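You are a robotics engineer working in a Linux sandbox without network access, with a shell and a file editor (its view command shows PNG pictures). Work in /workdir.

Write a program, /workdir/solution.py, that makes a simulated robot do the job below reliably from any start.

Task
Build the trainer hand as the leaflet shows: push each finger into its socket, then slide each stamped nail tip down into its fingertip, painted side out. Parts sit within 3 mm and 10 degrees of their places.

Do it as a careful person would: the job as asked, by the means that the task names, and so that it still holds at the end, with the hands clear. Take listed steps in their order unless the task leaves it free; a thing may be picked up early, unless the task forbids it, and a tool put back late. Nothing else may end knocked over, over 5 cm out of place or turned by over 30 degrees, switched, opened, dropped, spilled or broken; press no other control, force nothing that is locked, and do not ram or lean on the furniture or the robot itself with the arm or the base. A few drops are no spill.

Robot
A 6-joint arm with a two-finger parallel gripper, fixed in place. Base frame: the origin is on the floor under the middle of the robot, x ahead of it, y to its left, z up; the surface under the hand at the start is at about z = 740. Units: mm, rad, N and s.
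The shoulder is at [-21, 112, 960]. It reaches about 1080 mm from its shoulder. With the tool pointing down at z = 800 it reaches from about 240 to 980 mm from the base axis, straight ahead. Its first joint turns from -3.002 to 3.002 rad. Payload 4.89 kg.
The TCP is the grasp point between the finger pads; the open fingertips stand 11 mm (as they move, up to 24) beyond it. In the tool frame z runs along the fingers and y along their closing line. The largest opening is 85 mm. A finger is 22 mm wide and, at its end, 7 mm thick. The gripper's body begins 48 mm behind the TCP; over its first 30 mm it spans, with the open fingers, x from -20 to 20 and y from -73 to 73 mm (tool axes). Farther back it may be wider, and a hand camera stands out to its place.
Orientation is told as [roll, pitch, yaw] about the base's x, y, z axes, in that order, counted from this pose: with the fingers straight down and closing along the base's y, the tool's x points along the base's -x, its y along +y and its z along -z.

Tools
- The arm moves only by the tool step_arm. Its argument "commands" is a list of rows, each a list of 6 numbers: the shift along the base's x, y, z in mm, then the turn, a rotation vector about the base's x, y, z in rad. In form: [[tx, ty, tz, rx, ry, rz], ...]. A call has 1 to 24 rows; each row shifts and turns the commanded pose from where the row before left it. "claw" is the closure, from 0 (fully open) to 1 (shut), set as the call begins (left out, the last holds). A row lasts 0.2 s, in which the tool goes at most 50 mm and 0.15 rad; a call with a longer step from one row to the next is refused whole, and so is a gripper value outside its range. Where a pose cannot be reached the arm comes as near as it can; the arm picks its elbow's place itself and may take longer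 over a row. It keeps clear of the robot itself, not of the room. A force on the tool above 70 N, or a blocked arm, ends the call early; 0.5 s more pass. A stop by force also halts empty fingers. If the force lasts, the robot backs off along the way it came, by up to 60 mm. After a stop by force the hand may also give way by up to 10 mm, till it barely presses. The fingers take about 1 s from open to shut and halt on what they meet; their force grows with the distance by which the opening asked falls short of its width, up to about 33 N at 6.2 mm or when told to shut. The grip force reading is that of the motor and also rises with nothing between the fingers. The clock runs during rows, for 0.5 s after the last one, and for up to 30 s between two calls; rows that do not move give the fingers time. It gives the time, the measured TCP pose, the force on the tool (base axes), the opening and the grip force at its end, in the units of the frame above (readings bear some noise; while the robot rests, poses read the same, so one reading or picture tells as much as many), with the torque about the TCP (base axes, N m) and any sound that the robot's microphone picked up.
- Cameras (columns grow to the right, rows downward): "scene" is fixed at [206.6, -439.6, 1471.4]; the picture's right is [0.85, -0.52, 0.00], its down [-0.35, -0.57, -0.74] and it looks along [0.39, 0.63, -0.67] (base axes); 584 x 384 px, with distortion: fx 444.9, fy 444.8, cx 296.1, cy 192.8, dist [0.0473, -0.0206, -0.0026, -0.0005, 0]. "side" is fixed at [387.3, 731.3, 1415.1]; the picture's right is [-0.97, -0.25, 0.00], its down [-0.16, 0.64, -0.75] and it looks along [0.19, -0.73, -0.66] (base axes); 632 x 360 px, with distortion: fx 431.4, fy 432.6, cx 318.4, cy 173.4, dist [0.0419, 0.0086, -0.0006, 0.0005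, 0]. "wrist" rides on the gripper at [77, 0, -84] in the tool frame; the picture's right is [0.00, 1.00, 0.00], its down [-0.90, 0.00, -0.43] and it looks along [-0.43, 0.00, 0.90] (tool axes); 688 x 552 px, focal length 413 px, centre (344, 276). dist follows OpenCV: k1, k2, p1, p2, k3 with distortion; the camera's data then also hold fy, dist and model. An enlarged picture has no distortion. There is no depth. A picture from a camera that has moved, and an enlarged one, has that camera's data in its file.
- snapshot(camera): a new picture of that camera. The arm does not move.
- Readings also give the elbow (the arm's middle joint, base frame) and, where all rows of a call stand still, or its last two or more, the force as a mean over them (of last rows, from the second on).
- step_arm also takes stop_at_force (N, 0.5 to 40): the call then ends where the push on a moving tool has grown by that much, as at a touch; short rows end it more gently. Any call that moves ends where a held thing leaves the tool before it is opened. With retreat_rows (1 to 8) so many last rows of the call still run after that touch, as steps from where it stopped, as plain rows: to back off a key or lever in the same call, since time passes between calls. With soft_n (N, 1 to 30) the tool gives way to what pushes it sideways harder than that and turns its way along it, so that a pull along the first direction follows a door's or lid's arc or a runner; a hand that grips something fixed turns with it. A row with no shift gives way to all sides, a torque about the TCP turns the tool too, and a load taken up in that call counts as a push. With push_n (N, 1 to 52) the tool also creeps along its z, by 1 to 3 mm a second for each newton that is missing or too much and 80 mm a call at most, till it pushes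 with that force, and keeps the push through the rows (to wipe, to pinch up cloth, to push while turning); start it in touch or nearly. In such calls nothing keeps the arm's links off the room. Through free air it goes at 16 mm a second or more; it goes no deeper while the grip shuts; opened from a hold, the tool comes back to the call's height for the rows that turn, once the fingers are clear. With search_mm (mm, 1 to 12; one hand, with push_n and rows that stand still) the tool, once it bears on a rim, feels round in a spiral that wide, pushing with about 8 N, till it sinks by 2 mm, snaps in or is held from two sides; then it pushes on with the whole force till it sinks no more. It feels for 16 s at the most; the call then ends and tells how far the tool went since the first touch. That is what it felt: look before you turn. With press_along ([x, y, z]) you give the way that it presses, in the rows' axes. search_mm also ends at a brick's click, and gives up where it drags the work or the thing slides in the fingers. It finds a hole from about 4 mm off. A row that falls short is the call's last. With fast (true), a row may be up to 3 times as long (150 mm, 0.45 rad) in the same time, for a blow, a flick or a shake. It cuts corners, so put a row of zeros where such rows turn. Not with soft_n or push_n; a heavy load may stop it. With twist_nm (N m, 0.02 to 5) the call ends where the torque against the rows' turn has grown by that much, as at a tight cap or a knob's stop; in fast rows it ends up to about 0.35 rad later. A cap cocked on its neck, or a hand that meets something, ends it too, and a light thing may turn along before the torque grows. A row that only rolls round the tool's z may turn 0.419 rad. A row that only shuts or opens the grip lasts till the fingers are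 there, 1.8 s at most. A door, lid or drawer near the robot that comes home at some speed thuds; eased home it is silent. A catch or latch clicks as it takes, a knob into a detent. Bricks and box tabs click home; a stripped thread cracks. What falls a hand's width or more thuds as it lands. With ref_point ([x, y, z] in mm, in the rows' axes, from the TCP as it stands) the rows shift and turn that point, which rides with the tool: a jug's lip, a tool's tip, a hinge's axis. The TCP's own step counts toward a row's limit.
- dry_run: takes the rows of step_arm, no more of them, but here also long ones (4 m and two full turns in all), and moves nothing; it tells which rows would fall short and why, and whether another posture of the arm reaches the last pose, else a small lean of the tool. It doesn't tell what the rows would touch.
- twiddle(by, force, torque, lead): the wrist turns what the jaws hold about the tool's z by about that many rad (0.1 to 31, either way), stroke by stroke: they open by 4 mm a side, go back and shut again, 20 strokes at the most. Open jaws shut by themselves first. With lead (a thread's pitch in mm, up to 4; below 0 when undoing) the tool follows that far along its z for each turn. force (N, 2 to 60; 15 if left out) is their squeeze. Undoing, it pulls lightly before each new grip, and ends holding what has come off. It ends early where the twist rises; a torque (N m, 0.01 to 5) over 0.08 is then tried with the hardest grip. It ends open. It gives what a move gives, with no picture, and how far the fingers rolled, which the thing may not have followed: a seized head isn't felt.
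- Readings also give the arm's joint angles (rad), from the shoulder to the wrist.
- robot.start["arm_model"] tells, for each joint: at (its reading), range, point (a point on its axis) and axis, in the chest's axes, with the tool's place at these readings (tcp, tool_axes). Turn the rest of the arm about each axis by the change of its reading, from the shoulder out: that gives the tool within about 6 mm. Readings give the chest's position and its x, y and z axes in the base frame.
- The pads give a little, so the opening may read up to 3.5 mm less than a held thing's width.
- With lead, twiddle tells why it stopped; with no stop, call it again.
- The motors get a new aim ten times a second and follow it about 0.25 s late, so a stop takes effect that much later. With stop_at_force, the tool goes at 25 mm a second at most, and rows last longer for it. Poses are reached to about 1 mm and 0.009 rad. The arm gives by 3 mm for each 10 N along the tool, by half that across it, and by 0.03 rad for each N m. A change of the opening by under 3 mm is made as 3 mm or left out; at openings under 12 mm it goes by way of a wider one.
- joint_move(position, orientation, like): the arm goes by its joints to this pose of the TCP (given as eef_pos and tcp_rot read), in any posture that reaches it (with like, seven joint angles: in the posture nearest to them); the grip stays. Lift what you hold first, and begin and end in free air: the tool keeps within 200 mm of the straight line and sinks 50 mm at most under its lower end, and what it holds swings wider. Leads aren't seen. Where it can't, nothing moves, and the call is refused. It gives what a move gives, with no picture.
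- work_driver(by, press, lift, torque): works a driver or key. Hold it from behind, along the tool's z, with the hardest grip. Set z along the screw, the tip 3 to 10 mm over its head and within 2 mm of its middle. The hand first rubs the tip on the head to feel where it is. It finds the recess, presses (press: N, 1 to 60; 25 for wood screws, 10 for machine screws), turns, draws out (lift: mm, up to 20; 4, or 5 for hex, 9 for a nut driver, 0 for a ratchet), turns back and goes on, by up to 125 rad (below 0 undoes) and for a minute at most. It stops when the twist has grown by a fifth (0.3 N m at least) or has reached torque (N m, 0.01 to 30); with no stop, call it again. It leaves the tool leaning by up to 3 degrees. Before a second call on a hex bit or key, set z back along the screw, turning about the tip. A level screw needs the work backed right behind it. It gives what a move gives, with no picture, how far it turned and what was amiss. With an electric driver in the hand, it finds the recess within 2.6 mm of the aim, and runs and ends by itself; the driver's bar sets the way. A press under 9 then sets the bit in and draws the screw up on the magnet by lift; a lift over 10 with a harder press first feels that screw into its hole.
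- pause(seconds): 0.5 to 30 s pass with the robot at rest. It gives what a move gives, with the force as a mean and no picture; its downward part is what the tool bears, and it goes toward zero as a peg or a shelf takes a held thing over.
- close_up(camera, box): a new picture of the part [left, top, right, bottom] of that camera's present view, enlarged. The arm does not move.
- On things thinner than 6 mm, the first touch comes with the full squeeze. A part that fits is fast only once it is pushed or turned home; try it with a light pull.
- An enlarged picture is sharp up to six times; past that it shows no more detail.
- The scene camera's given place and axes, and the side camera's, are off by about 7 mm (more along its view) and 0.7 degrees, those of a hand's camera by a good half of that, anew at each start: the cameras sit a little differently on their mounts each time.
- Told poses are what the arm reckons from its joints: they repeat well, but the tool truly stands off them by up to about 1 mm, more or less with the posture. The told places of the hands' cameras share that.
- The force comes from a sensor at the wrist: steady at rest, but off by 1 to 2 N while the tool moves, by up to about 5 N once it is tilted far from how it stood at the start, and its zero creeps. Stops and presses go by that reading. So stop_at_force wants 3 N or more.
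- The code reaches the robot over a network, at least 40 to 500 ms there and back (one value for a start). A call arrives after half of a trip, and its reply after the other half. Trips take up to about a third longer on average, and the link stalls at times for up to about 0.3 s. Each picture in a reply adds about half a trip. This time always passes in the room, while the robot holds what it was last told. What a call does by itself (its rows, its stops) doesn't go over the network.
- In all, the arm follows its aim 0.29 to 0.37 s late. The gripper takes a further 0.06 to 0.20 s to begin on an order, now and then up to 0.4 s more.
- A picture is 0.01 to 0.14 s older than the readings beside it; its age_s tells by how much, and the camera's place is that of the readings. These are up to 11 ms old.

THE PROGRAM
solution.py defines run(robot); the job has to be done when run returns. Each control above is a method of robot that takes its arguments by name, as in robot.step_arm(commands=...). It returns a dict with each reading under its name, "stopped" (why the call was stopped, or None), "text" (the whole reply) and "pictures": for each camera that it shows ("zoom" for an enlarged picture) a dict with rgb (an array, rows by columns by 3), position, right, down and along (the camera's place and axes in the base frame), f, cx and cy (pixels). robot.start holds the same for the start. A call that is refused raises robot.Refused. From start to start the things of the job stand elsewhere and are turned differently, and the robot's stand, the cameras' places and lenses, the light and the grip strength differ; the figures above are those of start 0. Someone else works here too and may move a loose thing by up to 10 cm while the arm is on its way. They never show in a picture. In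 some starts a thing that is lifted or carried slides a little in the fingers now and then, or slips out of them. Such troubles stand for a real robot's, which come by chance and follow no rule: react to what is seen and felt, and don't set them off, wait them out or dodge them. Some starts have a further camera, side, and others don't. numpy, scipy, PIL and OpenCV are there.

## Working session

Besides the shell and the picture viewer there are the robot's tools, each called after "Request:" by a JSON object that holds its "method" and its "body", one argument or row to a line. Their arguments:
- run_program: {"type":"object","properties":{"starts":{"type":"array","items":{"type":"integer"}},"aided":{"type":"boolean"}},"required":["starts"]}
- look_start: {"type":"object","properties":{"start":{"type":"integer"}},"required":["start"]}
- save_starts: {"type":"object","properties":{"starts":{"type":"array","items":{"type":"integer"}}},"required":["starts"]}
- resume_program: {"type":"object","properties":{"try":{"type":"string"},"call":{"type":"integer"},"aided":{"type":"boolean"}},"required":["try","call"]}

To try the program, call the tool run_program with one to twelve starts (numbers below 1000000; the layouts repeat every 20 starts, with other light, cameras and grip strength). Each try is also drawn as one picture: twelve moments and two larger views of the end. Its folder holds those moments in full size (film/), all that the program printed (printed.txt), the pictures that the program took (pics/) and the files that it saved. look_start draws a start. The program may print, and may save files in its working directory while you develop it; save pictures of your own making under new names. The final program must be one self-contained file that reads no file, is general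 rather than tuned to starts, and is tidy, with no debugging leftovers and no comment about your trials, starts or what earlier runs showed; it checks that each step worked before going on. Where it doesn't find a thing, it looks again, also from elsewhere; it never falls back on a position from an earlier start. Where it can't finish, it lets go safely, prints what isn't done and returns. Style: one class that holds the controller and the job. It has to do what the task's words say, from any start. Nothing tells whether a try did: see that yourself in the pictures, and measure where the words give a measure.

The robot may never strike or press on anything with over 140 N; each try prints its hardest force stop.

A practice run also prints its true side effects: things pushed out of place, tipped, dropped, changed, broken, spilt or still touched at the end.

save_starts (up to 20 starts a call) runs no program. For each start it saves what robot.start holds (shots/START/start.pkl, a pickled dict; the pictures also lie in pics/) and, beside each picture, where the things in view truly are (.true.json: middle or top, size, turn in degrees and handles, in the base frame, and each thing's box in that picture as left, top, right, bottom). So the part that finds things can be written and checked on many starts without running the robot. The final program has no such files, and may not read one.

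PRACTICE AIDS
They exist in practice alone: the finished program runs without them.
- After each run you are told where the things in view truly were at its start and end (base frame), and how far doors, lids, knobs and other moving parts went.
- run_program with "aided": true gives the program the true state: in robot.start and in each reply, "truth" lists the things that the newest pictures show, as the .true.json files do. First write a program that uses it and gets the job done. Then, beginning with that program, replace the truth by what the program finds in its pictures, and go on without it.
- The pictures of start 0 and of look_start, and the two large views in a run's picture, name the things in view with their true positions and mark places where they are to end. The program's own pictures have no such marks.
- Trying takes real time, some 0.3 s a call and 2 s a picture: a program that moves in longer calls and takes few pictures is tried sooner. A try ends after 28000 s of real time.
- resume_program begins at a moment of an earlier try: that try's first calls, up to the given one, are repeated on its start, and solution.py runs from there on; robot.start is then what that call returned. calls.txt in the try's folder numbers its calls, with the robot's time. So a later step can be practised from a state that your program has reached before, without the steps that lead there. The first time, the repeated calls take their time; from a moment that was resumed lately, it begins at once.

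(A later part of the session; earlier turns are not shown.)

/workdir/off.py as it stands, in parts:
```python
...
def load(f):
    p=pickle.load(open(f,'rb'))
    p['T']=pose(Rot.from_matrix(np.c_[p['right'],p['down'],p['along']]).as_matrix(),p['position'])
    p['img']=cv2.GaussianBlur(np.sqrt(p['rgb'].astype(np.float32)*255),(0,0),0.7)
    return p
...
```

View /workdir/w/m.png

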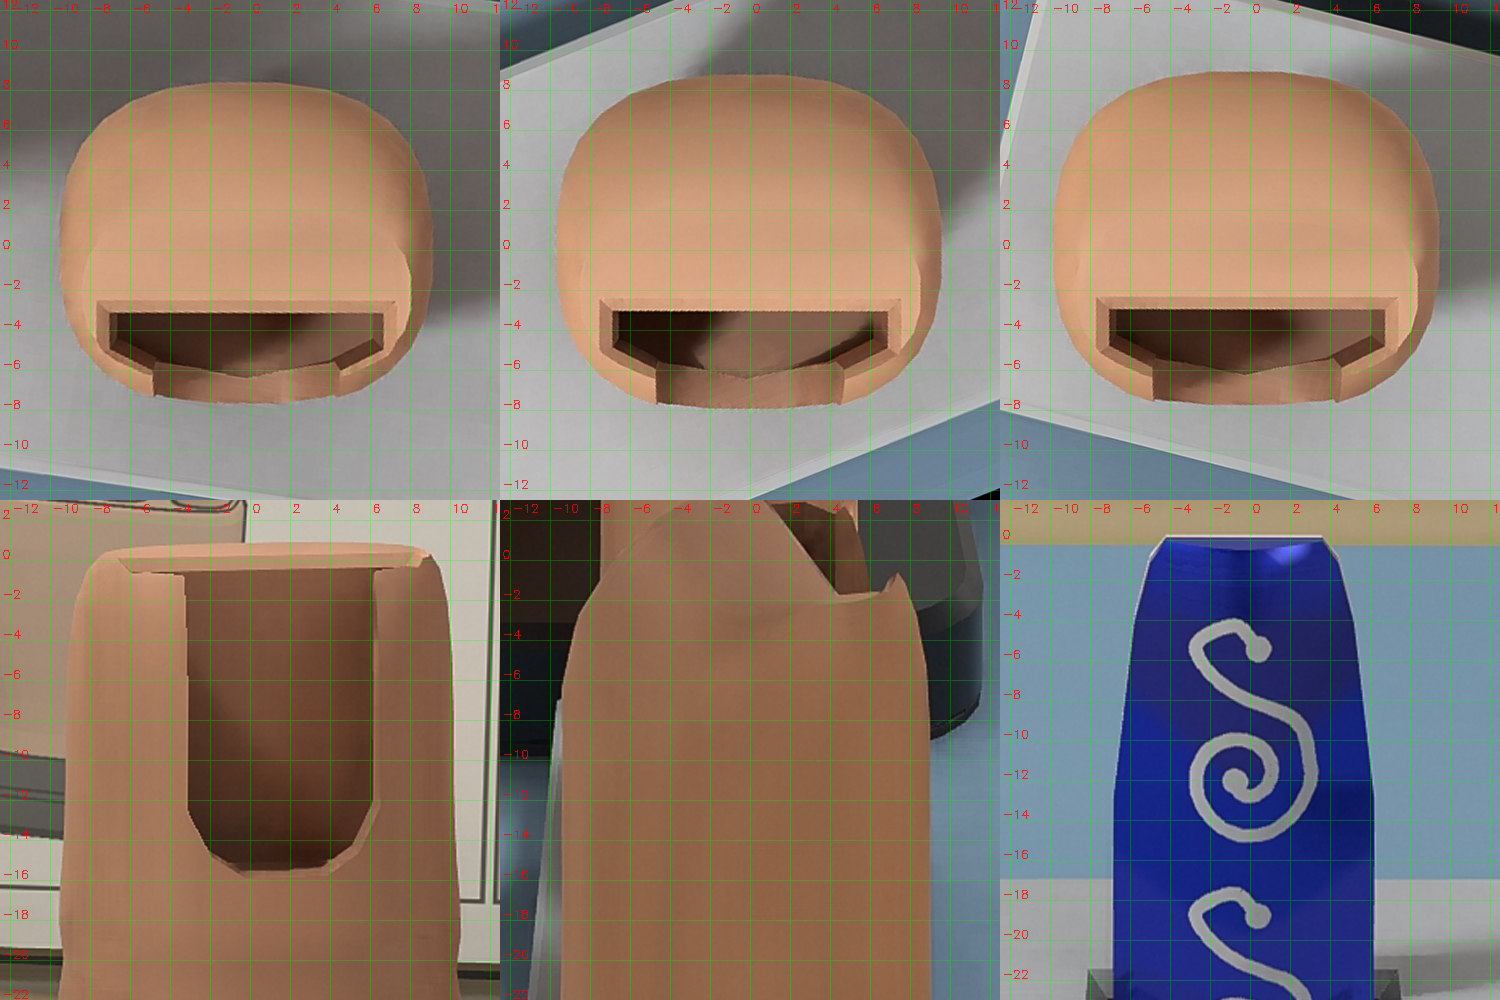

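View /workdir/w/m2.png

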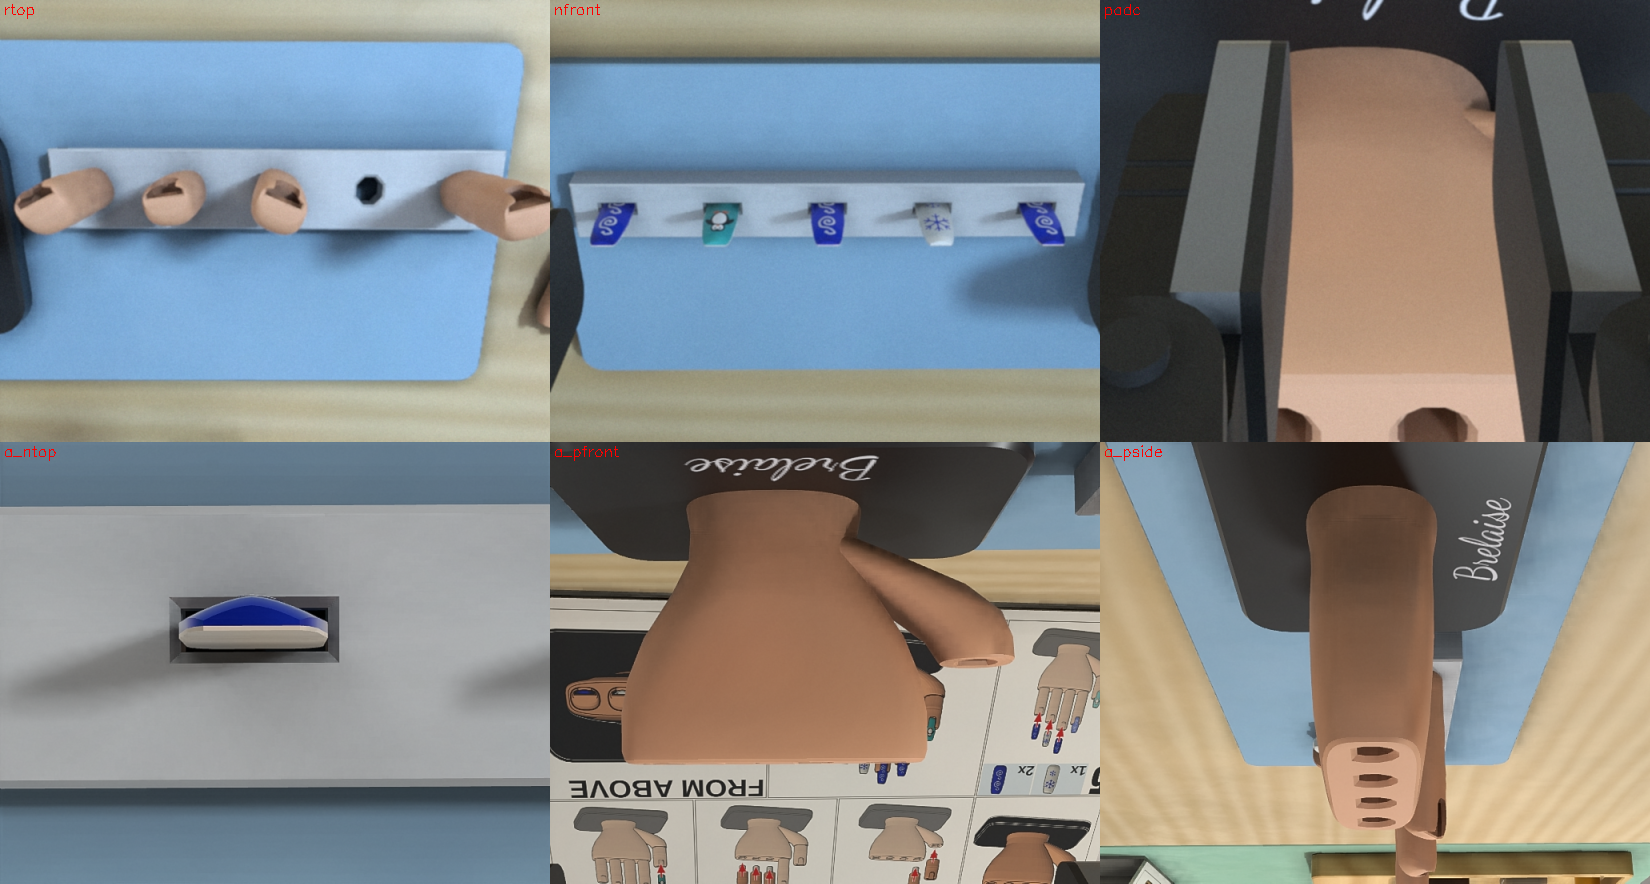

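```bash
mkdir -p /workdir/src; cd /workdir; cat > src/a_geo.py <<'E'
"""Builds the trainer hand: five fingers into the palm, then five nail tips into the fingers.

Things are located by fitting the edges of simple models to the wrist camera's pictures. The same
models keep the gripper clear of its surroundings. Poses are 4 x 4 matrices, lengths are in mm.
"""
from types import SimpleNamespace as Record

import cv2
import numpy as np
from numpy.linalg import inv, norm
from scipy.spatial import ConvexHull
from scipy.spatial.transform import Rotation


# ---------------------------------------------------------------- poses

def pose(rotation=np.eye(3), place=(0, 0, 0)):
    matrix = np.eye(4)
    matrix[:3, :3], matrix[:3, 3] = rotation, place
    return matrix


def shift(x=0, y=0, z=0):
    return pose(place=(x, y, z))


def turn(axes, *degrees):
    return pose(Rotation.from_euler(axes, np.squeeze(degrees), degrees=True).as_matrix())


def twist(six):
    """A shift (mm) and a rotation vector (rad) as a pose."""
    return pose(cv2.Rodrigues(np.array(six[3:], float))[0], six[:3])


def untwist(matrix):
    return np.r_[matrix[:3, 3], Rotation.from_matrix(matrix[:3, :3]).as_rotvec()]


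def apply(matrix, points):
    return np.asarray(points, float) @ matrix[:3, :3].T + matrix[:3, 3]


def heading(vector):
    return np.degrees(np.arctan2(vector[1], vector[0]))


def wrap(degrees):
    return (degrees + 180) % 360 - 180


# ---------------------------------------------------------------- models

# What marks an edge: the change of (L, a, b) towards its inside, and the worth of any other change.
ANY, DARK, SKIN, BLUE = (0, 0, 0, .7), (-1, 0, 0, .1), (0, 2.5, 0, .5), (0, 0, -1, .2)
UP = (0, 0, 1)


def solid(points, cue=None):
    """A convex body. With a cue, its outline is looked for in pictures."""
    points = np.asarray(points, float)
    hull = ConvexHull(points)
    ends = points[hull.simplices[:, [0, 1, 1, 2, 2, 0]].reshape(-1, 2)]
    dots = (ends[:, :1] + np.linspace(0, 1, 25)[:, None] * (ends[:, 1:] - ends[:, :1])).reshape(-1, 3)
    dots = dots[np.unique(np.round(dots / 2.5), axis=0, return_index=True)[1]]
    centre = (points.min(0) + points.max(0)) / 2
    return Record(corners=points[hull.vertices], planes=np.unique(hull.equations.round(4), axis=0),
                  dots=np.vstack([dots, points]), centre=centre,
                  radius=norm(points - centre, axis=1).max(), cue=cue)


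def box(xs, ys, zs, cue=None):
    return solid([(x, y, z) for x in xs for y in ys for z in zs], cue)


def level(outline, z, x=0, y=0):
    return np.c_[np.asarray(outline, float) + (x, y), np.full(len(outline), z)]


def oval(half_x, half_y, power=3, count=24):
    angles = np.arange(count) * 2 * np.pi / count
    unit = np.c_[np.cos(angles), np.sin(angles)]
    return np.sign(unit) * np.abs(unit) ** (2 / power) * (half_x, half_y)


def rounded(half_x, half_y, radius):
    """A rectangle with round corners, anticlockwise."""
    return np.array([((half_x - radius) * sx + radius * np.cos(a), (half_y - radius) * sy + radius * np.sin(a))
                     for k, (sx, sy) in enumerate([(1, 1), (-1, 1), (-1, -1), (1, -1)])
                     for a in np.linspace(k, k + 1, 5 if radius else 1) * np.pi / 2])


def polygon(radius, sides):
    angles = (np.arange(sides) + .5) * 2 * np.pi / sides
    return radius / np.cos(np.pi / sides) * np.c_[np.cos(angles), np.sin(angles)]


def keyed(radius, flat):
    """The D section of pegs and sockets, flat towards +x."""
    ring = polygon(radius, 12)[1:-1]
    ring[0] += (ring[1] - ring[0]) * (flat - ring[0, 0]) / (ring[1, 0] - ring[0, 0])
    ring[-1] = ring[0] * (1, -1)
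    return ring


def creases(points, facing=UP, cue=ANY, closed=True):
    """Edges through the points, seen from the side they face, with their inside on the left."""
    points = np.asarray(points, float)
    pairs = zip(points, np.roll(points, -1, 0)) if closed else zip(points[:-1], points[1:])
    return [np.r_[a, b, facing, cue] for a, b in pairs]


def model(solids, lines=(), **facts):
    return Record(solids=solids, lines=np.reshape(lines, (-1, 13)), **facts)


PEG, NAIL_LENGTH, NAIL_THICKNESS, SLOT_DEPTH = 16, 34, 3.1, 15


def finger_model(name, length, half_x, half_y, wall):
    """The origin is the foot of the peg, z runs to the tip, and the slot opens towards -x."""
    top = PEG + length
    rings = [(PEG, .7, .7, .7), (PEG + .8, 0, 0, 0), (top - 7, .1, .1, 0), (top - 5, .65, .35, .05),
             (top - 3.5, 1.3, .5, .25), (top - 2, 2.5, .75, .5), (top - 1, 3.65, 1.05, .7), (top, 6.9, 1.65, 1.2)]
    body = [level(oval(half_x - (back + front) / 2, .985 * half_y - side), z, x=(front - back) / 2)
            for z, back, front, side in rings]
    peg = [level(keyed(4.5, 2.6), 0), level(keyed(5.5, 3.5), 1.2), level(keyed(5.5, 3.5), PEG)]
    mouth = [(wall - 2.8, -4.65), (wall - 1.8, -6.85), (wall, -6.85), (wall, 6.85), (wall - 1.8, 6.85),
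             (wall - 2.8, 4.65)]
    bevel = [(wall - 2, -7.45), (wall + .6, -7.45), (wall + .6, 7.45), (wall - 2, 7.45)]
    window = [(.8, 4.65, 1.5), (.3, 4.65, 12), (.1, 3.4, 14.5), (0, 1.5, 15.5)]
    window = [(x - half_x, side * y, top - depth)
              for side in (-1, 1) for x, y, depth in window[::-side]]
    lines = (creases(level(mouth, top - .6), cue=DARK, closed=False) + creases(level(bevel, top), closed=False)
             + creases(window[::-1], facing=(-1, 0, 0), cue=DARK, closed=False))
    return model([solid(np.vstack(body), SKIN), solid(np.vstack(peg), ANY)], lines, name=name, nail=False,
                 top=top, half=(half_x, half_y), wall=wall, depth=PEG, held_length=20)


def nail_model(name):
    """The origin is the middle of the foot, z runs to the free edge, and the paint faces -x."""
    rings = [(0, 4.2, 2), (1.5, 5.5, 2.6), (4.5, 6.5, 3.1), (21, 6.5, 3.1), (30, 5.5, 3), (33, 4.7, 2.6),
             (NAIL_LENGTH, 3.9, 2.1)]
    points = [(NAIL_THICKNESS / 2 - rise * crown, across * half, z) for z, half, crown in rings
              for across, rise in [(-1, 0), (-1, .42), (-.5, .83), (0, 1), (.5, .83), (1, .42), (1, 0)]]
    return model([solid(points, ANY)], name=name, nail=True, top=NAIL_LENGTH, half=(NAIL_THICKNESS / 2, 6.5),
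                 depth=SLOT_DEPTH, held_length=12)


LONG = finger_model('long finger', 84, 8.5, 10, -3.5)
MEDIUM = finger_model('medium finger', 70, 8.5, 10, -3.5)
LITTLE = finger_model('little finger', 56, 8, 9.5, -3.5)
THUMB = finger_model('thumb', 46, 10, 11.5, -5)
FINGERS = [LONG, MEDIUM, LITTLE, THUMB]
SWIRL, SNOWFLAKE, PENGUIN = (nail_model(f'{paint} nail tip')
                             for paint in ('blue swirl', 'white snowflake', 'teal penguin'))

# The leaflet, in the order of its steps: place, finger, nail tip, and the socket's mouth on the palm.
LEAFLET = [('index', MEDIUM, SWIRL, (0, 38.34, 100)), ('thumb', THUMB, PENGUIN, (0, 68.9, 66)),
           ('middle', LONG, SWIRL, (0, 12.78, 100)), ('ring', MEDIUM, SNOWFLAKE, (0, -12.78, 100)),
           ('little', LITTLE, SWIRL, (0, -38.34, 100))]


def palm_model():
    """The origin lies under the middle of the four finger sockets; the thumb is towards +y."""
    base = [level(rounded(50 - inset, 75 - inset, 18 - inset), z, y=5) for z, inset in [(0, 0), (10, 0), (12, 2)]]
    body = [level(oval(x, y, 3.5), z) for x, y, z in [(16, 27, 12), (16, 46, 62), (15.5, 51.5, 85), (13, 50.5, 100)]]
    ball = [level(oval(10, 10, 2), 28, y=28), level(oval(13, 13, 2), 54, y=67), level(oval(12, 12.5, 2), 66, y=68.9)]
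    lines = []
    for *_, (x, y, z) in LEAFLET:
        lines += creases(level(keyed(7.28, 5.27), z, x, y)) + creases(level(keyed(5.72, 3.7), z - 1.45, x, y), cue=DARK)
    return model([solid(np.vstack(base), DARK), solid(np.vstack(body)), solid(np.vstack(ball))], lines)


BOARD_HALF, BOARD_THICKNESS = (80, 310), 8
HOLES = [(-20, y, 16) for y in (116, 158, 200, 242, 284)]
SLOTS = [(-22, y, 11) for y in (-111, -153, -195, -237, -279)]


def board_model():
    """The origin is the middle of the plate's top; the finger rack is towards +y."""
    plate = rounded(*BOARD_HALF, 8)
    solids = [solid(np.vstack([level(plate, 0), level(plate, -BOARD_THICKNESS)]), BLUE),
              box((-37, -3), (100, 300), (0, 16), ANY), box((-34, -10), (-295, -95), (0, 11), ANY)]
    lines = []
    for x, y, z in HOLES:
        lines += creases(level(polygon(6, 8), z - 1, x, y), cue=DARK)
    for x, y, z in SLOTS:
        lines += creases(level(rounded(3, 7.9, 0), z, x, y), cue=DARK)
    return model(solids, lines)


PALM, BOARD = palm_model(), board_model()

HOME = pose(np.diag([-1., 1, -1]))                       # the tool pointing down
MOUNT = shift(76.9, 0, -84.6) @ turn('ZX', 90, -25.5)    # the wrist camera on the tool, as drawn


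def fingertip(opening):
    """How far the pads' ends stand beyond the TCP."""
    return np.sqrt(57.5 ** 2 - (opening / 2 - 5.7) ** 2) - 33


def jaw_model():
    """One jaw. The origin is the middle of the pad's end on its gripping face, y points outwards."""
    face = [(-11, -37.5), (11, -37.5)] + [(x, z - 11) for x, z in rounded(11, 11, 3)[:10]]
    pad = solid([(x, y, z) for x, z in face for y in (0, 6.5)], ANY)
    lines = creases([(11, 1.9, -3), (11, 1.9, -37.5), (11, 6.5, -37.5)], facing=(1, 0, 0), closed=False)
    return model([pad, box((-7, 7), (6.5, 12.5), (-39, -6.5)), box((-13.5, 13.5), (1, 31), (-55, -39))], lines)


JAW = jaw_model()
LINKS = model([box((-19.5, 19.5), (-42, 42), (-100, -49)), box((-54, -31), (-20, 20), (-120, -82)),
               solid(np.vstack([level(polygon(38, 12), z) for z in (-190, -100)])),
               solid(np.vstack([level(polygon(55, 12), z) for z in (-300, -190)]))])
CAMERA = model([box((62, 97), (-14, 14), (-115, -82))])


def jaw_poses(opening):
    return [turn('z', side) @ shift(0, opening / 2, fingertip(opening)) for side in (0, 180)]


def gripper(opening):
    """The gripper as (model, pose in the tool frame) pairs, without the camera."""
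    def bar(half_x, ends):
        return solid([(x, y + dy, z + dz) for x in (-half_x, half_x) for y, z in ends for dy, dz in polygon(6, 8)])

    half, tip = opening / 2, fingertip(opening)
    bars = model([bar(13.5, [(half + 24.5, tip - 50), (55 + .1 * opening, -63 - .3 * opening)]),
                  bar(19.5, [(half + 7.5, tip - 44.5), (13.2, -77.5)])])
    return ([(JAW, jaw) for jaw in jaw_poses(opening)]
            + [(bars, np.eye(4)), (bars, turn('z', 180)), (LINKS, np.eye(4))])


def carried(matrix, things):
    return [(shape, matrix @ place) for shape, place in things]


def clearance(movers, things, enough=25):
    """The least gap between two lists of (model, pose) pairs, up to `enough`."""
    def reach_in(a, b, b_from_a):
        return (apply(b_from_a, a.dots) @ b.planes[:, :3].T + b.planes[:, 3]).max(1).min()

    least = enough
    for shape, place in movers:
        for other, other_place in things:
            relative = inv(other_place) @ place
            for a in shape.solids:
                centre = apply(relative, a.centre)
                for b in other.solids:
                    if (b.planes[:, :3] @ centre + b.planes[:, 3]).max() - a.radius < least:
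                        least = min(least, reach_in(a, b, relative), reach_in(b, a, inv(relative)))
    return least


# ---------------------------------------------------------------- pictures

def project(view, points):
    """Pixels of points given in the camera's frame."""
    return points[..., :2] / np.maximum(points[..., 2:], 1) * view.focal + view.centre


def on_plane(view, pixels, height):
    """Where the rays through these pixels meet a level plane."""
    pixels = np.reshape(pixels, (-1, 2))
    rays = np.c_[(pixels - view.centre) / view.focal, np.ones(len(pixels))] @ view.pose[:3, :3].T
    eye = view.pose[:3, 3]
    return eye + rays * (height - eye[2]) / np.minimum(rays[:, 2:], -.05)


def covered(view, things, grow=0):
    """The mask of the pixels that these things take up."""
    mask = np.zeros(view.lab.shape[:2], np.uint8)
    for shape, place in carried(inv(view.pose), things):
        for body in shape.solids:
            points = apply(place, body.corners)
            points = points[points[:, 2] > 20]
            if len(points) > 2:
                hull = cv2.convexHull(project(view, points).round().astype(np.int32))
                cv2.fillConvexPoly(mask, hull, 1)
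                cv2.polylines(mask, [hull], True, 1, 1 + int(min(200, 2 * grow * view.focal / points[:, 2].mean())))
    return mask > 0


def hidden(points, body, place, grow):
    """Which points (camera frame) lie behind the body, when that is grown by so much."""
    centre, ranges = apply(place, body.centre), norm(points, axis=1)
    near = norm(np.cross(points, centre), axis=1) < (body.radius + grow) * ranges
    result = np.zeros(len(points), bool)
    if near.any():
        normals = body.planes[:, :3] @ place[:3, :3].T
        slope = points[near] @ normals.T
        crossing = (normals @ place[:3, 3] - body.planes[:, 3] + grow) / np.where(slope == 0, 1e-9, slope)
        enter, leave = np.where(slope < 0, crossing, 0).max(1), np.where(slope >= 0, crossing, 2).min(1)
        result[near] = enter < np.minimum(leave, 1 - 2.5 / ranges[near])
    return result


def edge_points(view, shape, place, blockers):
    """Points on the model's visible edges (model frame), their inward normals in the picture, and cues."""
    eye = inv(place)[:3, 3]
    sight = eye - shape.lines[:, :3]
    lines = [shape.lines[(sight * shape.lines[:, 6:9]).sum(1) > .3 * norm(sight, axis=1)]]
    for body in shape.solids:
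        corners = apply(place, body.corners)
        if body.cue and corners[:, 2].min() > 20:
            rim = cv2.convexHull(project(view, corners).astype(np.float32), clockwise=True, returnPoints=False)
            lines.append(np.array(creases(body.corners[rim[:, 0]], cue=body.cue)))
    lines = np.vstack(lines)
    span = project(view, apply(place, lines[:, 3:6])) - project(view, apply(place, lines[:, :3]))
    lengths = norm(span, axis=1) + 1e-9
    ends = np.cumsum(np.minimum(lengths, 2 * np.sqrt(10 * lengths)))
    steps = np.arange(1, ends[-1], max(3, ends[-1] / 500)) if len(ends) else np.zeros(0)
    line = np.searchsorted(ends, steps)
    share = (ends[line] - steps) / np.diff(ends, prepend=0)[line]
    points = lines[line, 3:6] + share[:, None] * (lines[line, :3] - lines[line, 3:6])
    seen = apply(place, points)
    pixels = project(view, seen)
    keep = ((pixels > 3) & (pixels < np.array(view.lab.shape[1::-1]) - 4)).all(1) & (seen[:, 2] > 20)
    for (other, other_place), grow in [((shape, place), -.2)] + [(thing, .6) for thing in blockers]:
        for body in other.solids:
            keep[keep] = ~hidden(seen[keep], body, other_place, grow)
    normals = span[line][:, ::-1] * (1, -1) / lengths[line, None]
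    return points[keep], normals[keep], lines[line[keep], 9:]


STEPS = np.arange(-16, 17)


def edge_evidence(view, pixels, normals, cues, stride):
    """Across each edge point, at STEPS times the stride: how clear an edge there is, and just where."""
    across = STEPS * stride[:, None]
    gap = np.maximum(1.2, .75 * stride)[:, None]
    change = 0
    for sign in (-1, 1):
        for aside in (-1.5, 0, 1.5):
            at = pixels[:, None] + (across + sign * gap)[..., None] * normals[:, None]
            at = (at + aside * normals[:, None, ::-1] * (1, -1)).astype(np.float32)
            change = change + sign / 3 * cv2.remap(view.lab, at, None, cv2.INTER_LINEAR, None, cv2.BORDER_REPLICATE)
    strength = np.maximum((change * cues[:, None, :3]).sum(2), cues[:, 3:] * norm(change, axis=2))
    before, after = np.roll(strength, 1, 1), np.roll(strength, -1, 1)
    peak = (strength >= before) & (strength > after) & (abs(STEPS) < STEPS[-1])
    fine = np.where(peak, .5 * (before - after) / np.minimum(before - 2 * strength + after, -1e-6), 0)
    strength = np.maximum(strength - view.grain, 0)
    return peak * strength / (strength + 3), across + fine * stride[:, None]


def fit_edges(items, placing, spread, reaches):
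    """Fits parameters, a priori zero give or take `spread`, to the edges in pictures.

    items: (view, model, blockers in the camera's frame); placing(parameters) gives each model's pose in
    its camera's frame. Edges are sought within each of `reaches` (mm) in turn, the first time by a vote.
    Returns the parameters and, for each item, how well each of its edge points is matched (0 to 1).
    """
    spread = np.asarray(spread, float)
    count = len(spread)
    state, matches = np.zeros(count), [np.zeros(0)] * len(items)
    for stage, reach in enumerate(reaches):
        places = placing(state * spread)
        nudged = [placing((state + .01 * unit) * spread) for unit in np.eye(count)]
        parts, sizes = [], []
        for k, (view, shape, blockers) in enumerate(items):
            points, normals, cues = edge_points(view, shape, places[k], blockers)
            sizes.append(len(points))
            if len(points):
                seen = apply(places[k], points)
                pixels, scale = project(view, seen), view.focal / seen[:, 2]
                slopes = [((project(view, apply(other[k], points)) - pixels) * normals).sum(1) / .01
                          for other in nudged]
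                stride = np.maximum(reach * scale / STEPS[-1], .4)
                parts.append((np.transpose(slopes), scale, stride, *edge_evidence(view, pixels, normals, cues, stride)))
        if not parts:
            break
        slopes, scale, stride, evidence, where = (np.concatenate(column) for column in zip(*parts))
        rows, step = np.arange(len(slopes)), np.zeros(count)
        width = np.maximum(reach * scale / 5, 1)
        if stage == 0:
            tries = np.random.default_rng(0).normal(size=(1500, count)) * np.linspace(0, 1.1, 1500)[:, None] ** .4
            table = cv2.GaussianBlur(evidence, (9, 1), 2, borderType=cv2.BORDER_CONSTANT)
            cells = np.clip(tries @ slopes.T / stride + STEPS[-1] + .5, 0, len(STEPS) - 1).astype(int)
            step = tries[(table[rows, cells].mean(1) * (1 - .01 * (tries ** 2).mean(1))).argmax()]
        for narrow in (1.3, 1, 1, .8, .7, .6):
            pull = evidence * np.exp(-.5 * ((where - (slopes @ step)[:, None]) / (narrow * width[:, None])) ** 2)
            best = pull.argmax(1)
            weights = .3 * pull[rows, best] ** 2 / (narrow * width) ** 2
            step = np.linalg.solve(slopes.T @ (slopes * weights[:, None]) + np.eye(count),
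                                   slopes.T @ (weights * where[rows, best]) - state)
        state = state + step
        miss = (where - (slopes @ step)[:, None]) / np.maximum(1.2, .3 * scale)[:, None]
        matches = np.split((evidence * np.exp(-.5 * miss ** 2)).max(1), np.cumsum(sizes)[:-1])
    return state * spread, matches


def match_of(matches, least=25):
    """The mean match; too few edge points count as a poor one."""
    matches = np.concatenate(matches)
    return matches.sum() / max(len(matches), least)


def fit_pose(views, shape, guess, spread, reaches, others=(), pivot=(0, 0, 0)):
    """The model's pose near a guess, and its match. The spread is in the model's frame, about the pivot."""
    spread = np.asarray(spread, float)
    free = spread > 0
    before, after = guess @ shift(*pivot), inv(shift(*pivot))

    def placed(values):
        six = np.zeros(6)
        six[free] = values
        return before @ twist(six) @ after

    eyes = [inv(view.pose) for view in views]
    items = [(view, shape, carried(eye, list(others) + view.hand)) for view, eye in zip(views, eyes)]
    values, matches = fit_edges(items, lambda values: np.array(eyes) @ placed(values), spread[free], reaches)
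    return placed(values), match_of(matches)


def make_view(picture, correction, opening):
    """A wrist picture in Lab colours, with the camera's true pose and the gripper's parts."""
    axes = Rotation.from_matrix(np.c_[picture['right'], picture['down'], picture['along']])
    told = pose(axes.as_matrix(), picture['position'])
    lab = cv2.cvtColor(np.asarray(picture['rgb'], np.float32) / 255, cv2.COLOR_RGB2Lab)
    lab = cv2.GaussianBlur(lab, (0, 0), .8)
    tool = told @ inv(MOUNT)
    return Record(lab=lab, told=told, pose=told @ correction, tool=tool, opening=opening,
                  focal=picture['f'], centre=np.array([picture['cx'], picture['cy']]) - .5,
                  grain=np.median(norm(lab[:, 2:] - lab[:, :-2], axis=2)), hand=carried(tool, gripper(opening)))
E
cat > dev.py <<'E'
import sys,pickle,time; sys.path.insert(0,'/workdir/src')
from a_geo import *
np.set_printoptions(precision=2,suppress=True,linewidth=170)
def ld(f,m=np.zeros(6),opening=None):
    p=pickle.load(open(f if f.endswith('.pkl') else f+'.pkl','rb')); v=make_view(p,twist(m),opening or p.get('opening',85.1)); v.rgb=p['rgb']; v.B=p.get('B'); return v
def show(v,things,others=(),hand=True,s=1):
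    im=cv2.resize(v.rgb[:,:,::-1],None,fx=s,fy=s,interpolation=cv2.INTER_CUBIC).copy(); eye=inv(v.pose)
    for sh,T in things:
        P,N,C=edge_points(v,sh,eye@T,carried(eye,list(others)+(v.hand if hand else [])))
        for (a,b),n in zip((project(v,apply(eye@T,P))+.5)*s-.5,N):
            cv2.line(im,(int(a*16),int(b*16)),(int((a+2*n[0])*16),int((b+2*n[1])*16)),(0,255,0),1,cv2.LINE_AA,4)
    return im
def sheet(ims,cols,out='/workdir/w/m.png',s=1):
    ims=[cv2.resize(i,None,fx=s,fy=s,interpolation=cv2.INTER_AREA) for i in ims]
    h=max(i.shape[0] for i in ims); w=max(i.shape[1] for i in ims); M=np.zeros((-(-len(ims)//cols)*h,cols*w,3),np.uint8)
    for k,i in enumerate(ims): M[k//cols*h:k//cols*h+i.shape[0],k%cols*w:k%cols*w+i.shape[1]]=i
    cv2.imwrite(out,M)
E
cat > w/t1.py <<'E'
import sys; sys.path.insert(0,'/workdir')
from dev import *
for s in range(20):
    st=pickle.load(open(f'/workdir/shots/{s}/start.pkl','rb')); p=st['pictures']['wrist']
    T=pose(Rotation.from_euler('xyz',st['tcp_rot']).as_matrix(),st['eef_pos'])@HOME
    v=make_view(p,np.eye(4),85); print(s,untwist(inv(T)@v.tool)*[1,1,1,1e3,1e3,1e3],p['f'],p['rgb'].shape,np.round(st['eef_pos']),st['tcp_rot'],round(float(v.grain),2))
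m=np.load('/workdir/w/mount3.npy')
ims=[]
for n in ('padz','padc'):
    v=ld('/workdir/runs/011_start3/'+n,m); ims.append(show(v,carried(v.tool,[(JAW,j) for j in jaw_poses(v.opening)]),hand=False))
B=shift(*v.B)@shift(-.5,-.5,-.5)
for n in ('rtop','nfront','palm0','palm3'):
    v=ld('/workdir/runs/011_start3/'+n,m); ims.append(show(v,[(BOARD,B),(PALM,B@shift(0,-5)),(LONG,B@shift(-20,284)@turn('z',14)),(MEDIUM,B@shift(-20,200)@turn('z',-22)),(SWIRL,B@shift(-22,-195))]))
sheet(ims,3,s=.9)
E
python w/t1.py
```

```text
0 [ 0.66  0.26  0.17  1.77 -1.68  0.78] 413.0 (552, 688, 3) [ 283.  328. 1069.] [0.002, 0.0, 0.0] 0.6
1 [ 0.63 -0.82  0.02 -0.02  1.58 -0.66] 413.0 (552, 688, 3) [ 526. -243. 1117.] [-0.002, 0.0, 0.0] 0.68
2 [-0.84  0.92 -0.33  0.27 -0.43  0.68] 413.0 (552, 688, 3) [ 424.  187. 1017.] [0.0, 0.0, 0.0] 0.71
3 [ 0.35 -0.72 -0.07  0.89 -0.29  1.88] 413.0 (552, 688, 3) [ 596.  111. 1019.] [0.0, 0.002, 0.0] 0.35
4 [-0.41 -0.43  0.07 -1.76  2.21  1.03] 413.0 (552, 688, 3) [ 554.   82. 1014.] [0.0, 0.0, 0.0] 0.67
5 [-0.65  0.87  0.04  1.2   1.81 -0.3 ] 413.0 (552, 688, 3) [ 410. -158. 1119.] [0.0, 0.0, 0.002] 0.33
6 [ 0.41 -0.39 -0.38  1.09 -1.1   0.03] 413.0 (552, 688, 3) [ 597.  -46. 1073.] [0.0, 0.0, 0.0] 0.54
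7 [ 0.31 -0.86  0.1  -1.61  0.06 -0.05] 413.0 (552, 688, 3) [ 522. -282. 1016.] [0.0, 0.0, 0.0] 0.37
8 [-0.91 -0.28 -0.11  0.02 -0.07 -0.31] 413.0 (552, 688, 3) [ 554.   83. 1103.] [0.0, 0.0, 0.0] 0.97
9 [-0.72  0.28  0.27  0.83  0.91 -1.05] 413.0 (552, 688, 3) [ 557.   63. 1025.] [0.002, 0.0, 0.0] 0.35
10 [ 0.56  0.51  0.06 -1.91  1.48 -1.09] 413.0 (552, 688, 3) [ 346.  395. 1097.] [0.002, -0.002, 0.0] 0.57
11 [-0.9   0.34  0.1   0.06 -0.03  0.74] 413.0 (552, 688, 3) [ 456.  418. 1040.] [0.0, 0.0, 0.0] 0.74
12 [-0.16 -0.22  0.05 -1.68  1.35 -0.48] 413.0 (552, 688, 3) [ 480.  270. 1116.] [0.0, -0.002, 0.0] 0.33
13 [-0.18  0.63  0.01  1.66 -0.55  0.7 ] 413.0 (552, 688, 3) [ 458. -258. 1077.] [0.002, 0.002, 0.002] 0.45
14 [ 0.7  -0.43 -0.11  0.97  1.13  0.58] 413.0 (552, 688, 3) [ 583.  142. 1024.] [0.0, 0.0, 0.0] 0.58
15 [-1.11  0.07  0.09 -0.06 -0.12  1.1 ] 413.0 (552, 688, 3) [ 608.  146. 1087.] [0.0, 0.0, 0.002] 0.55
16 [-0.71  0.14 -0.01 -1.89 -0.07  0.21] 413.0 (552, 688, 3) [ 451.  380. 1021.] [0.0, 0.0, 0.0] 0.54
17 [ 0.63 -1.27  0.12  1.14  1.58  1.  ] 413.0 (552, 688, 3) [ 558.   56. 1034.] [0.0, 0.0, 0.0] 0.71
18 [ 0.68 -0.71 -0.02 -0.43  1.    1.84] 413.0 (552, 688, 3) [ 494. -344. 1017.] [0.0, 0.0, 0.0] 0.51
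19 [-0.7   0.31  0.1  -0.42  0.02  2.27] 413.0 (552, 688, 3) [ 467.  204. 1082.] [0.0, 0.0, 0.002] 0.63Traceback (most recent call last):
  File "/workdir/w/t1.py", line 11, in <module>
    B=shift(*v.B)@shift(-.5,-.5,-.5)
      ~~~~~^^^^^^
TypeError: a_geo.shift() argument after * must be an iterable, not NoneType
```

View /workdir/w/m.png

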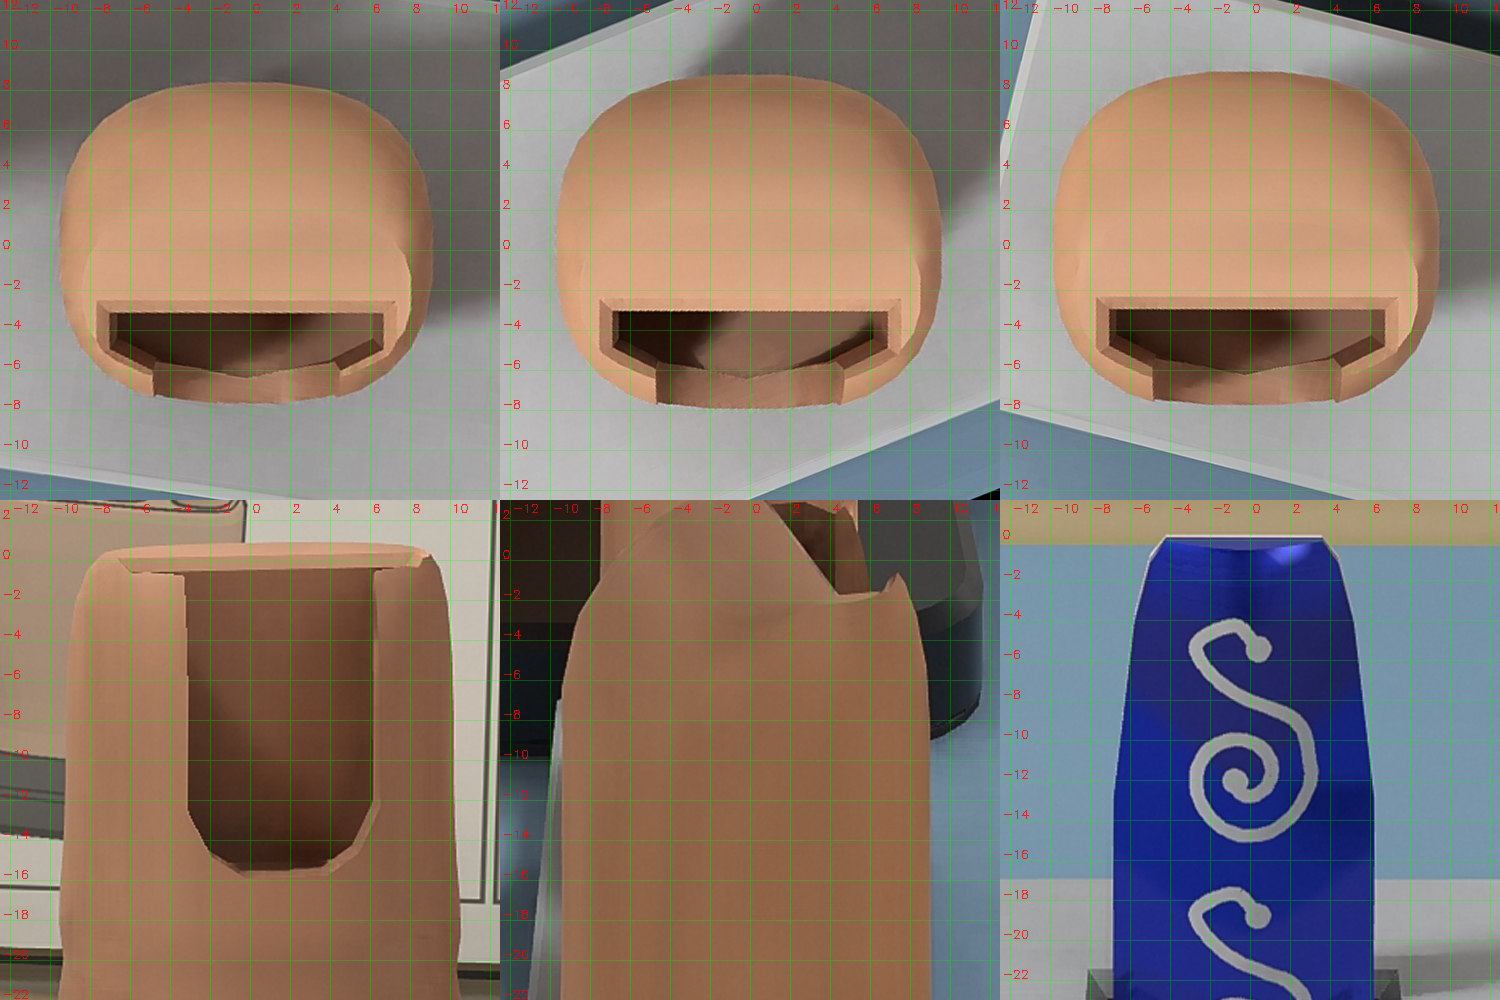

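```bash
cd /workdir; sed -i 's/^B=shift(\*v.B)@/B=shift(595,180,748)@/; s/^for s in range(20):/for s in []:/' w/t1.py; python w/t1.py
```

```text
(no output)
```

View /workdir/w/m.png

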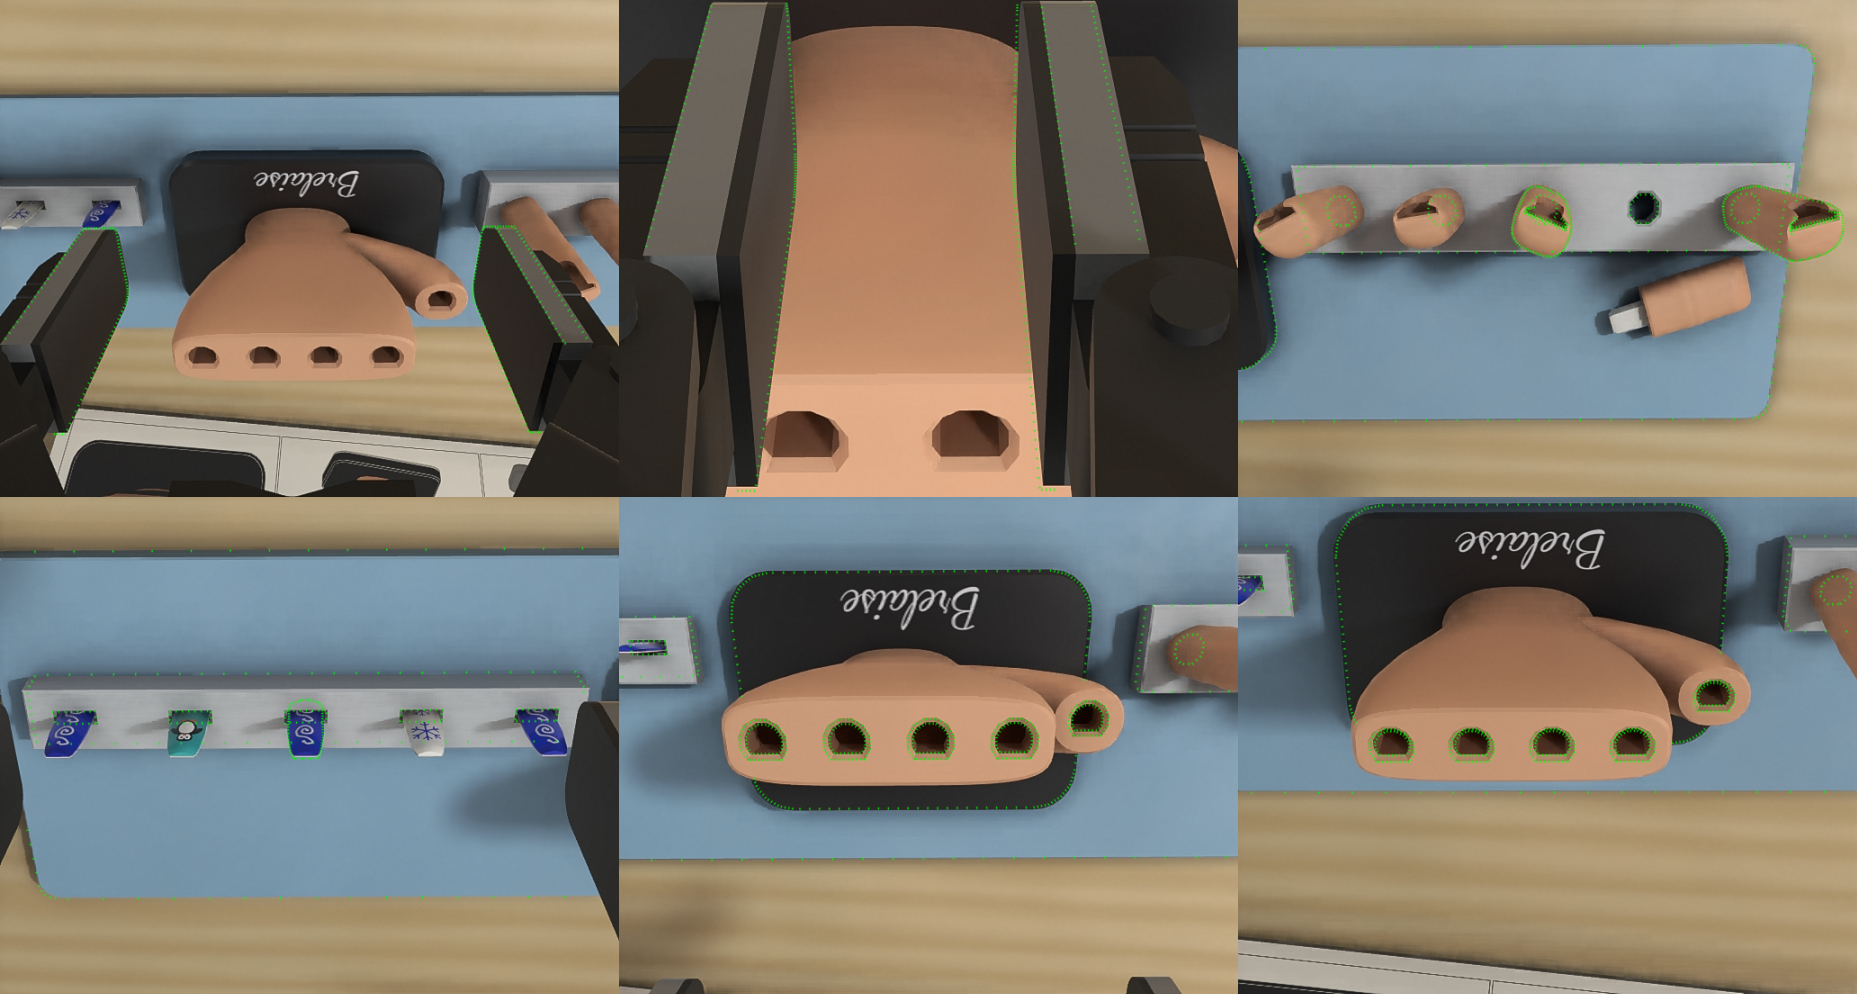

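```bash
cd /workdir; python - <<'E'
import re
s=open('src/a_geo.py').read()
old=s[s.index("    ends = np.cumsum(np.minimum(lengths"):s.index("    for (other, other_place), grow in")]
new='''    ends = np.cumsum(np.minimum(lengths, 6000))
    steps = np.arange(1, ends.max(initial=0), 3)
    line = np.searchsorted(ends, steps)
    share = (ends[line] - steps) / np.diff(ends, prepend=0)[line]
    points = lines[line, 3:6] + share[:, None] * (lines[line, :3] - lines[line, 3:6])
    seen = apply(place, points)
    pixels = project(view, seen)
    keep = ((pixels > 3) & (pixels < np.array(view.lab.shape[1::-1]) - 4)).all(1) & (seen[:, 2] > 20)
    keep &= np.arange(len(keep)) % (1 + keep.sum() // 500) == 0
'''
s=s.replace(old,new)
s=s.replace("""    lines = creases([(11, 1.9, -3), (11, 1.9, -37.5), (11, 6.5, -37.5)], facing=(1, 0, 0), closed=False)
""","""    lines = [line for side in (-1, 1) for line in
             creases([(11 * side, 1.9, -3), (11 * side, 1.9, -37.5), (11 * side, 6.5, -37.5)], (side, 0, 0), closed=False)]
""")
open('src/a_geo.py','w').write(s)
E
cat > w/t2.py <<'E'
import sys; sys.path.insert(0,'/workdir')
from dev import *
import a_geo
out={}
for s in (3,6,7,11,15,17):
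    D=f'/workdir/runs/011_start{s}/'; t=time.time()
    V=[ld(D+f'palm{k}') for k in range(5)]; P=[ld(D+'padz'),ld(D+'padc')]; B=shift(*V[0].B)
    # pads first
    items=[(v,JAW,[]) for v in P for _ in (0,1)]; J=[j for v in P for j in jaw_poses(v.opening)]
    m,ma=fit_edges(items,lambda x:[inv(MOUNT@twist(x))@j for j in J],[2.5]*3+[.005]*3,[9,3,1.2,.6])
    m0=m.copy()
    items=[(v,PALM,[]) for v in V]
    x,mb=fit_edges(items,lambda x:[inv(v.told@twist(m0+x[:6]))@B@shift(0,-5)@twist([*x[6:9],0,0,x[9]]) for v in V],[1]*3+[.005]*3+[1,1,1,.005],[3,1.5,.8,.5,.5])
    print(s,m0*[1,1,1,1e3,1e3,1e3],round(match_of(ma),2),(m0+x[:6])*[1,1,1,1e3,1e3,1e3],x[6:],round(match_of(mb),2),round(time.time()-t,1))
    out[s]=(m0+x[:6],B@shift(0,-5)@twist([*x[6:9],0,0,x[9]]))
pickle.dump(out,open('/workdir/w/cal6.pkl','wb'))
v=V[0]; M=inv(v.pose)@B; p,n,c=edge_points(v,PALM,M,[]); uv=project(v,apply(M,p)); k=(p[:,2]<13); print(((uv[k].mean(0)-uv[k])*n[k]).sum(1).min()); k=(p[:,2]==66); print(((uv[k].mean(0)-uv[k])*n[k]).sum(1).min())
E
python w/t2.py
```

```text
3 [ 1.8   2.91 -3.14 -5.57  2.68  1.68] 0.69 [ 2.76  2.66 -3.65 -4.65 -1.85  1.63] [-0.78 -0.76 -0.33  0.  ] 0.63 0.5
6 [-0.64  0.36 -7.67 -0.07  2.6   0.08] 0.69 [-0.91  0.69 -7.87  1.84  4.03 -0.29] [-0.3  -0.23 -0.4   0.  ] 0.65 0.5
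7 [-1.86 -0.62  0.74 -3.68 -0.98  3.27] 0.68 [-1.5  -0.35  0.03 -1.1  -2.23  1.35] [-0.73  0.36 -0.8   0.  ] 0.67 0.4
11 [-2.89 -0.81  3.57 -4.65  7.94  0.75] 0.61 [-3.08 -0.46  3.07 -0.58  9.64 -1.92] [ 0.77  0.99 -0.64  0.  ] 0.6 0.4
15 [ 5.12  0.4  -0.03  2.49  0.91 -3.59] 0.69 [ 6.09 -0.16 -0.05 -2.3  -5.12  0.94] [0.77 0.79 0.25 0.  ] 0.61 0.4
17 [ 2.87 -0.19  2.   -1.58 -1.11 -2.52] 0.66 [ 2.54 -0.18  1.2  -1.11  1.58 -7.54] [-0.7  -1.08 -0.74  0.  ] 0.64 0.4
121.52994176079864
19.10740478294957
```

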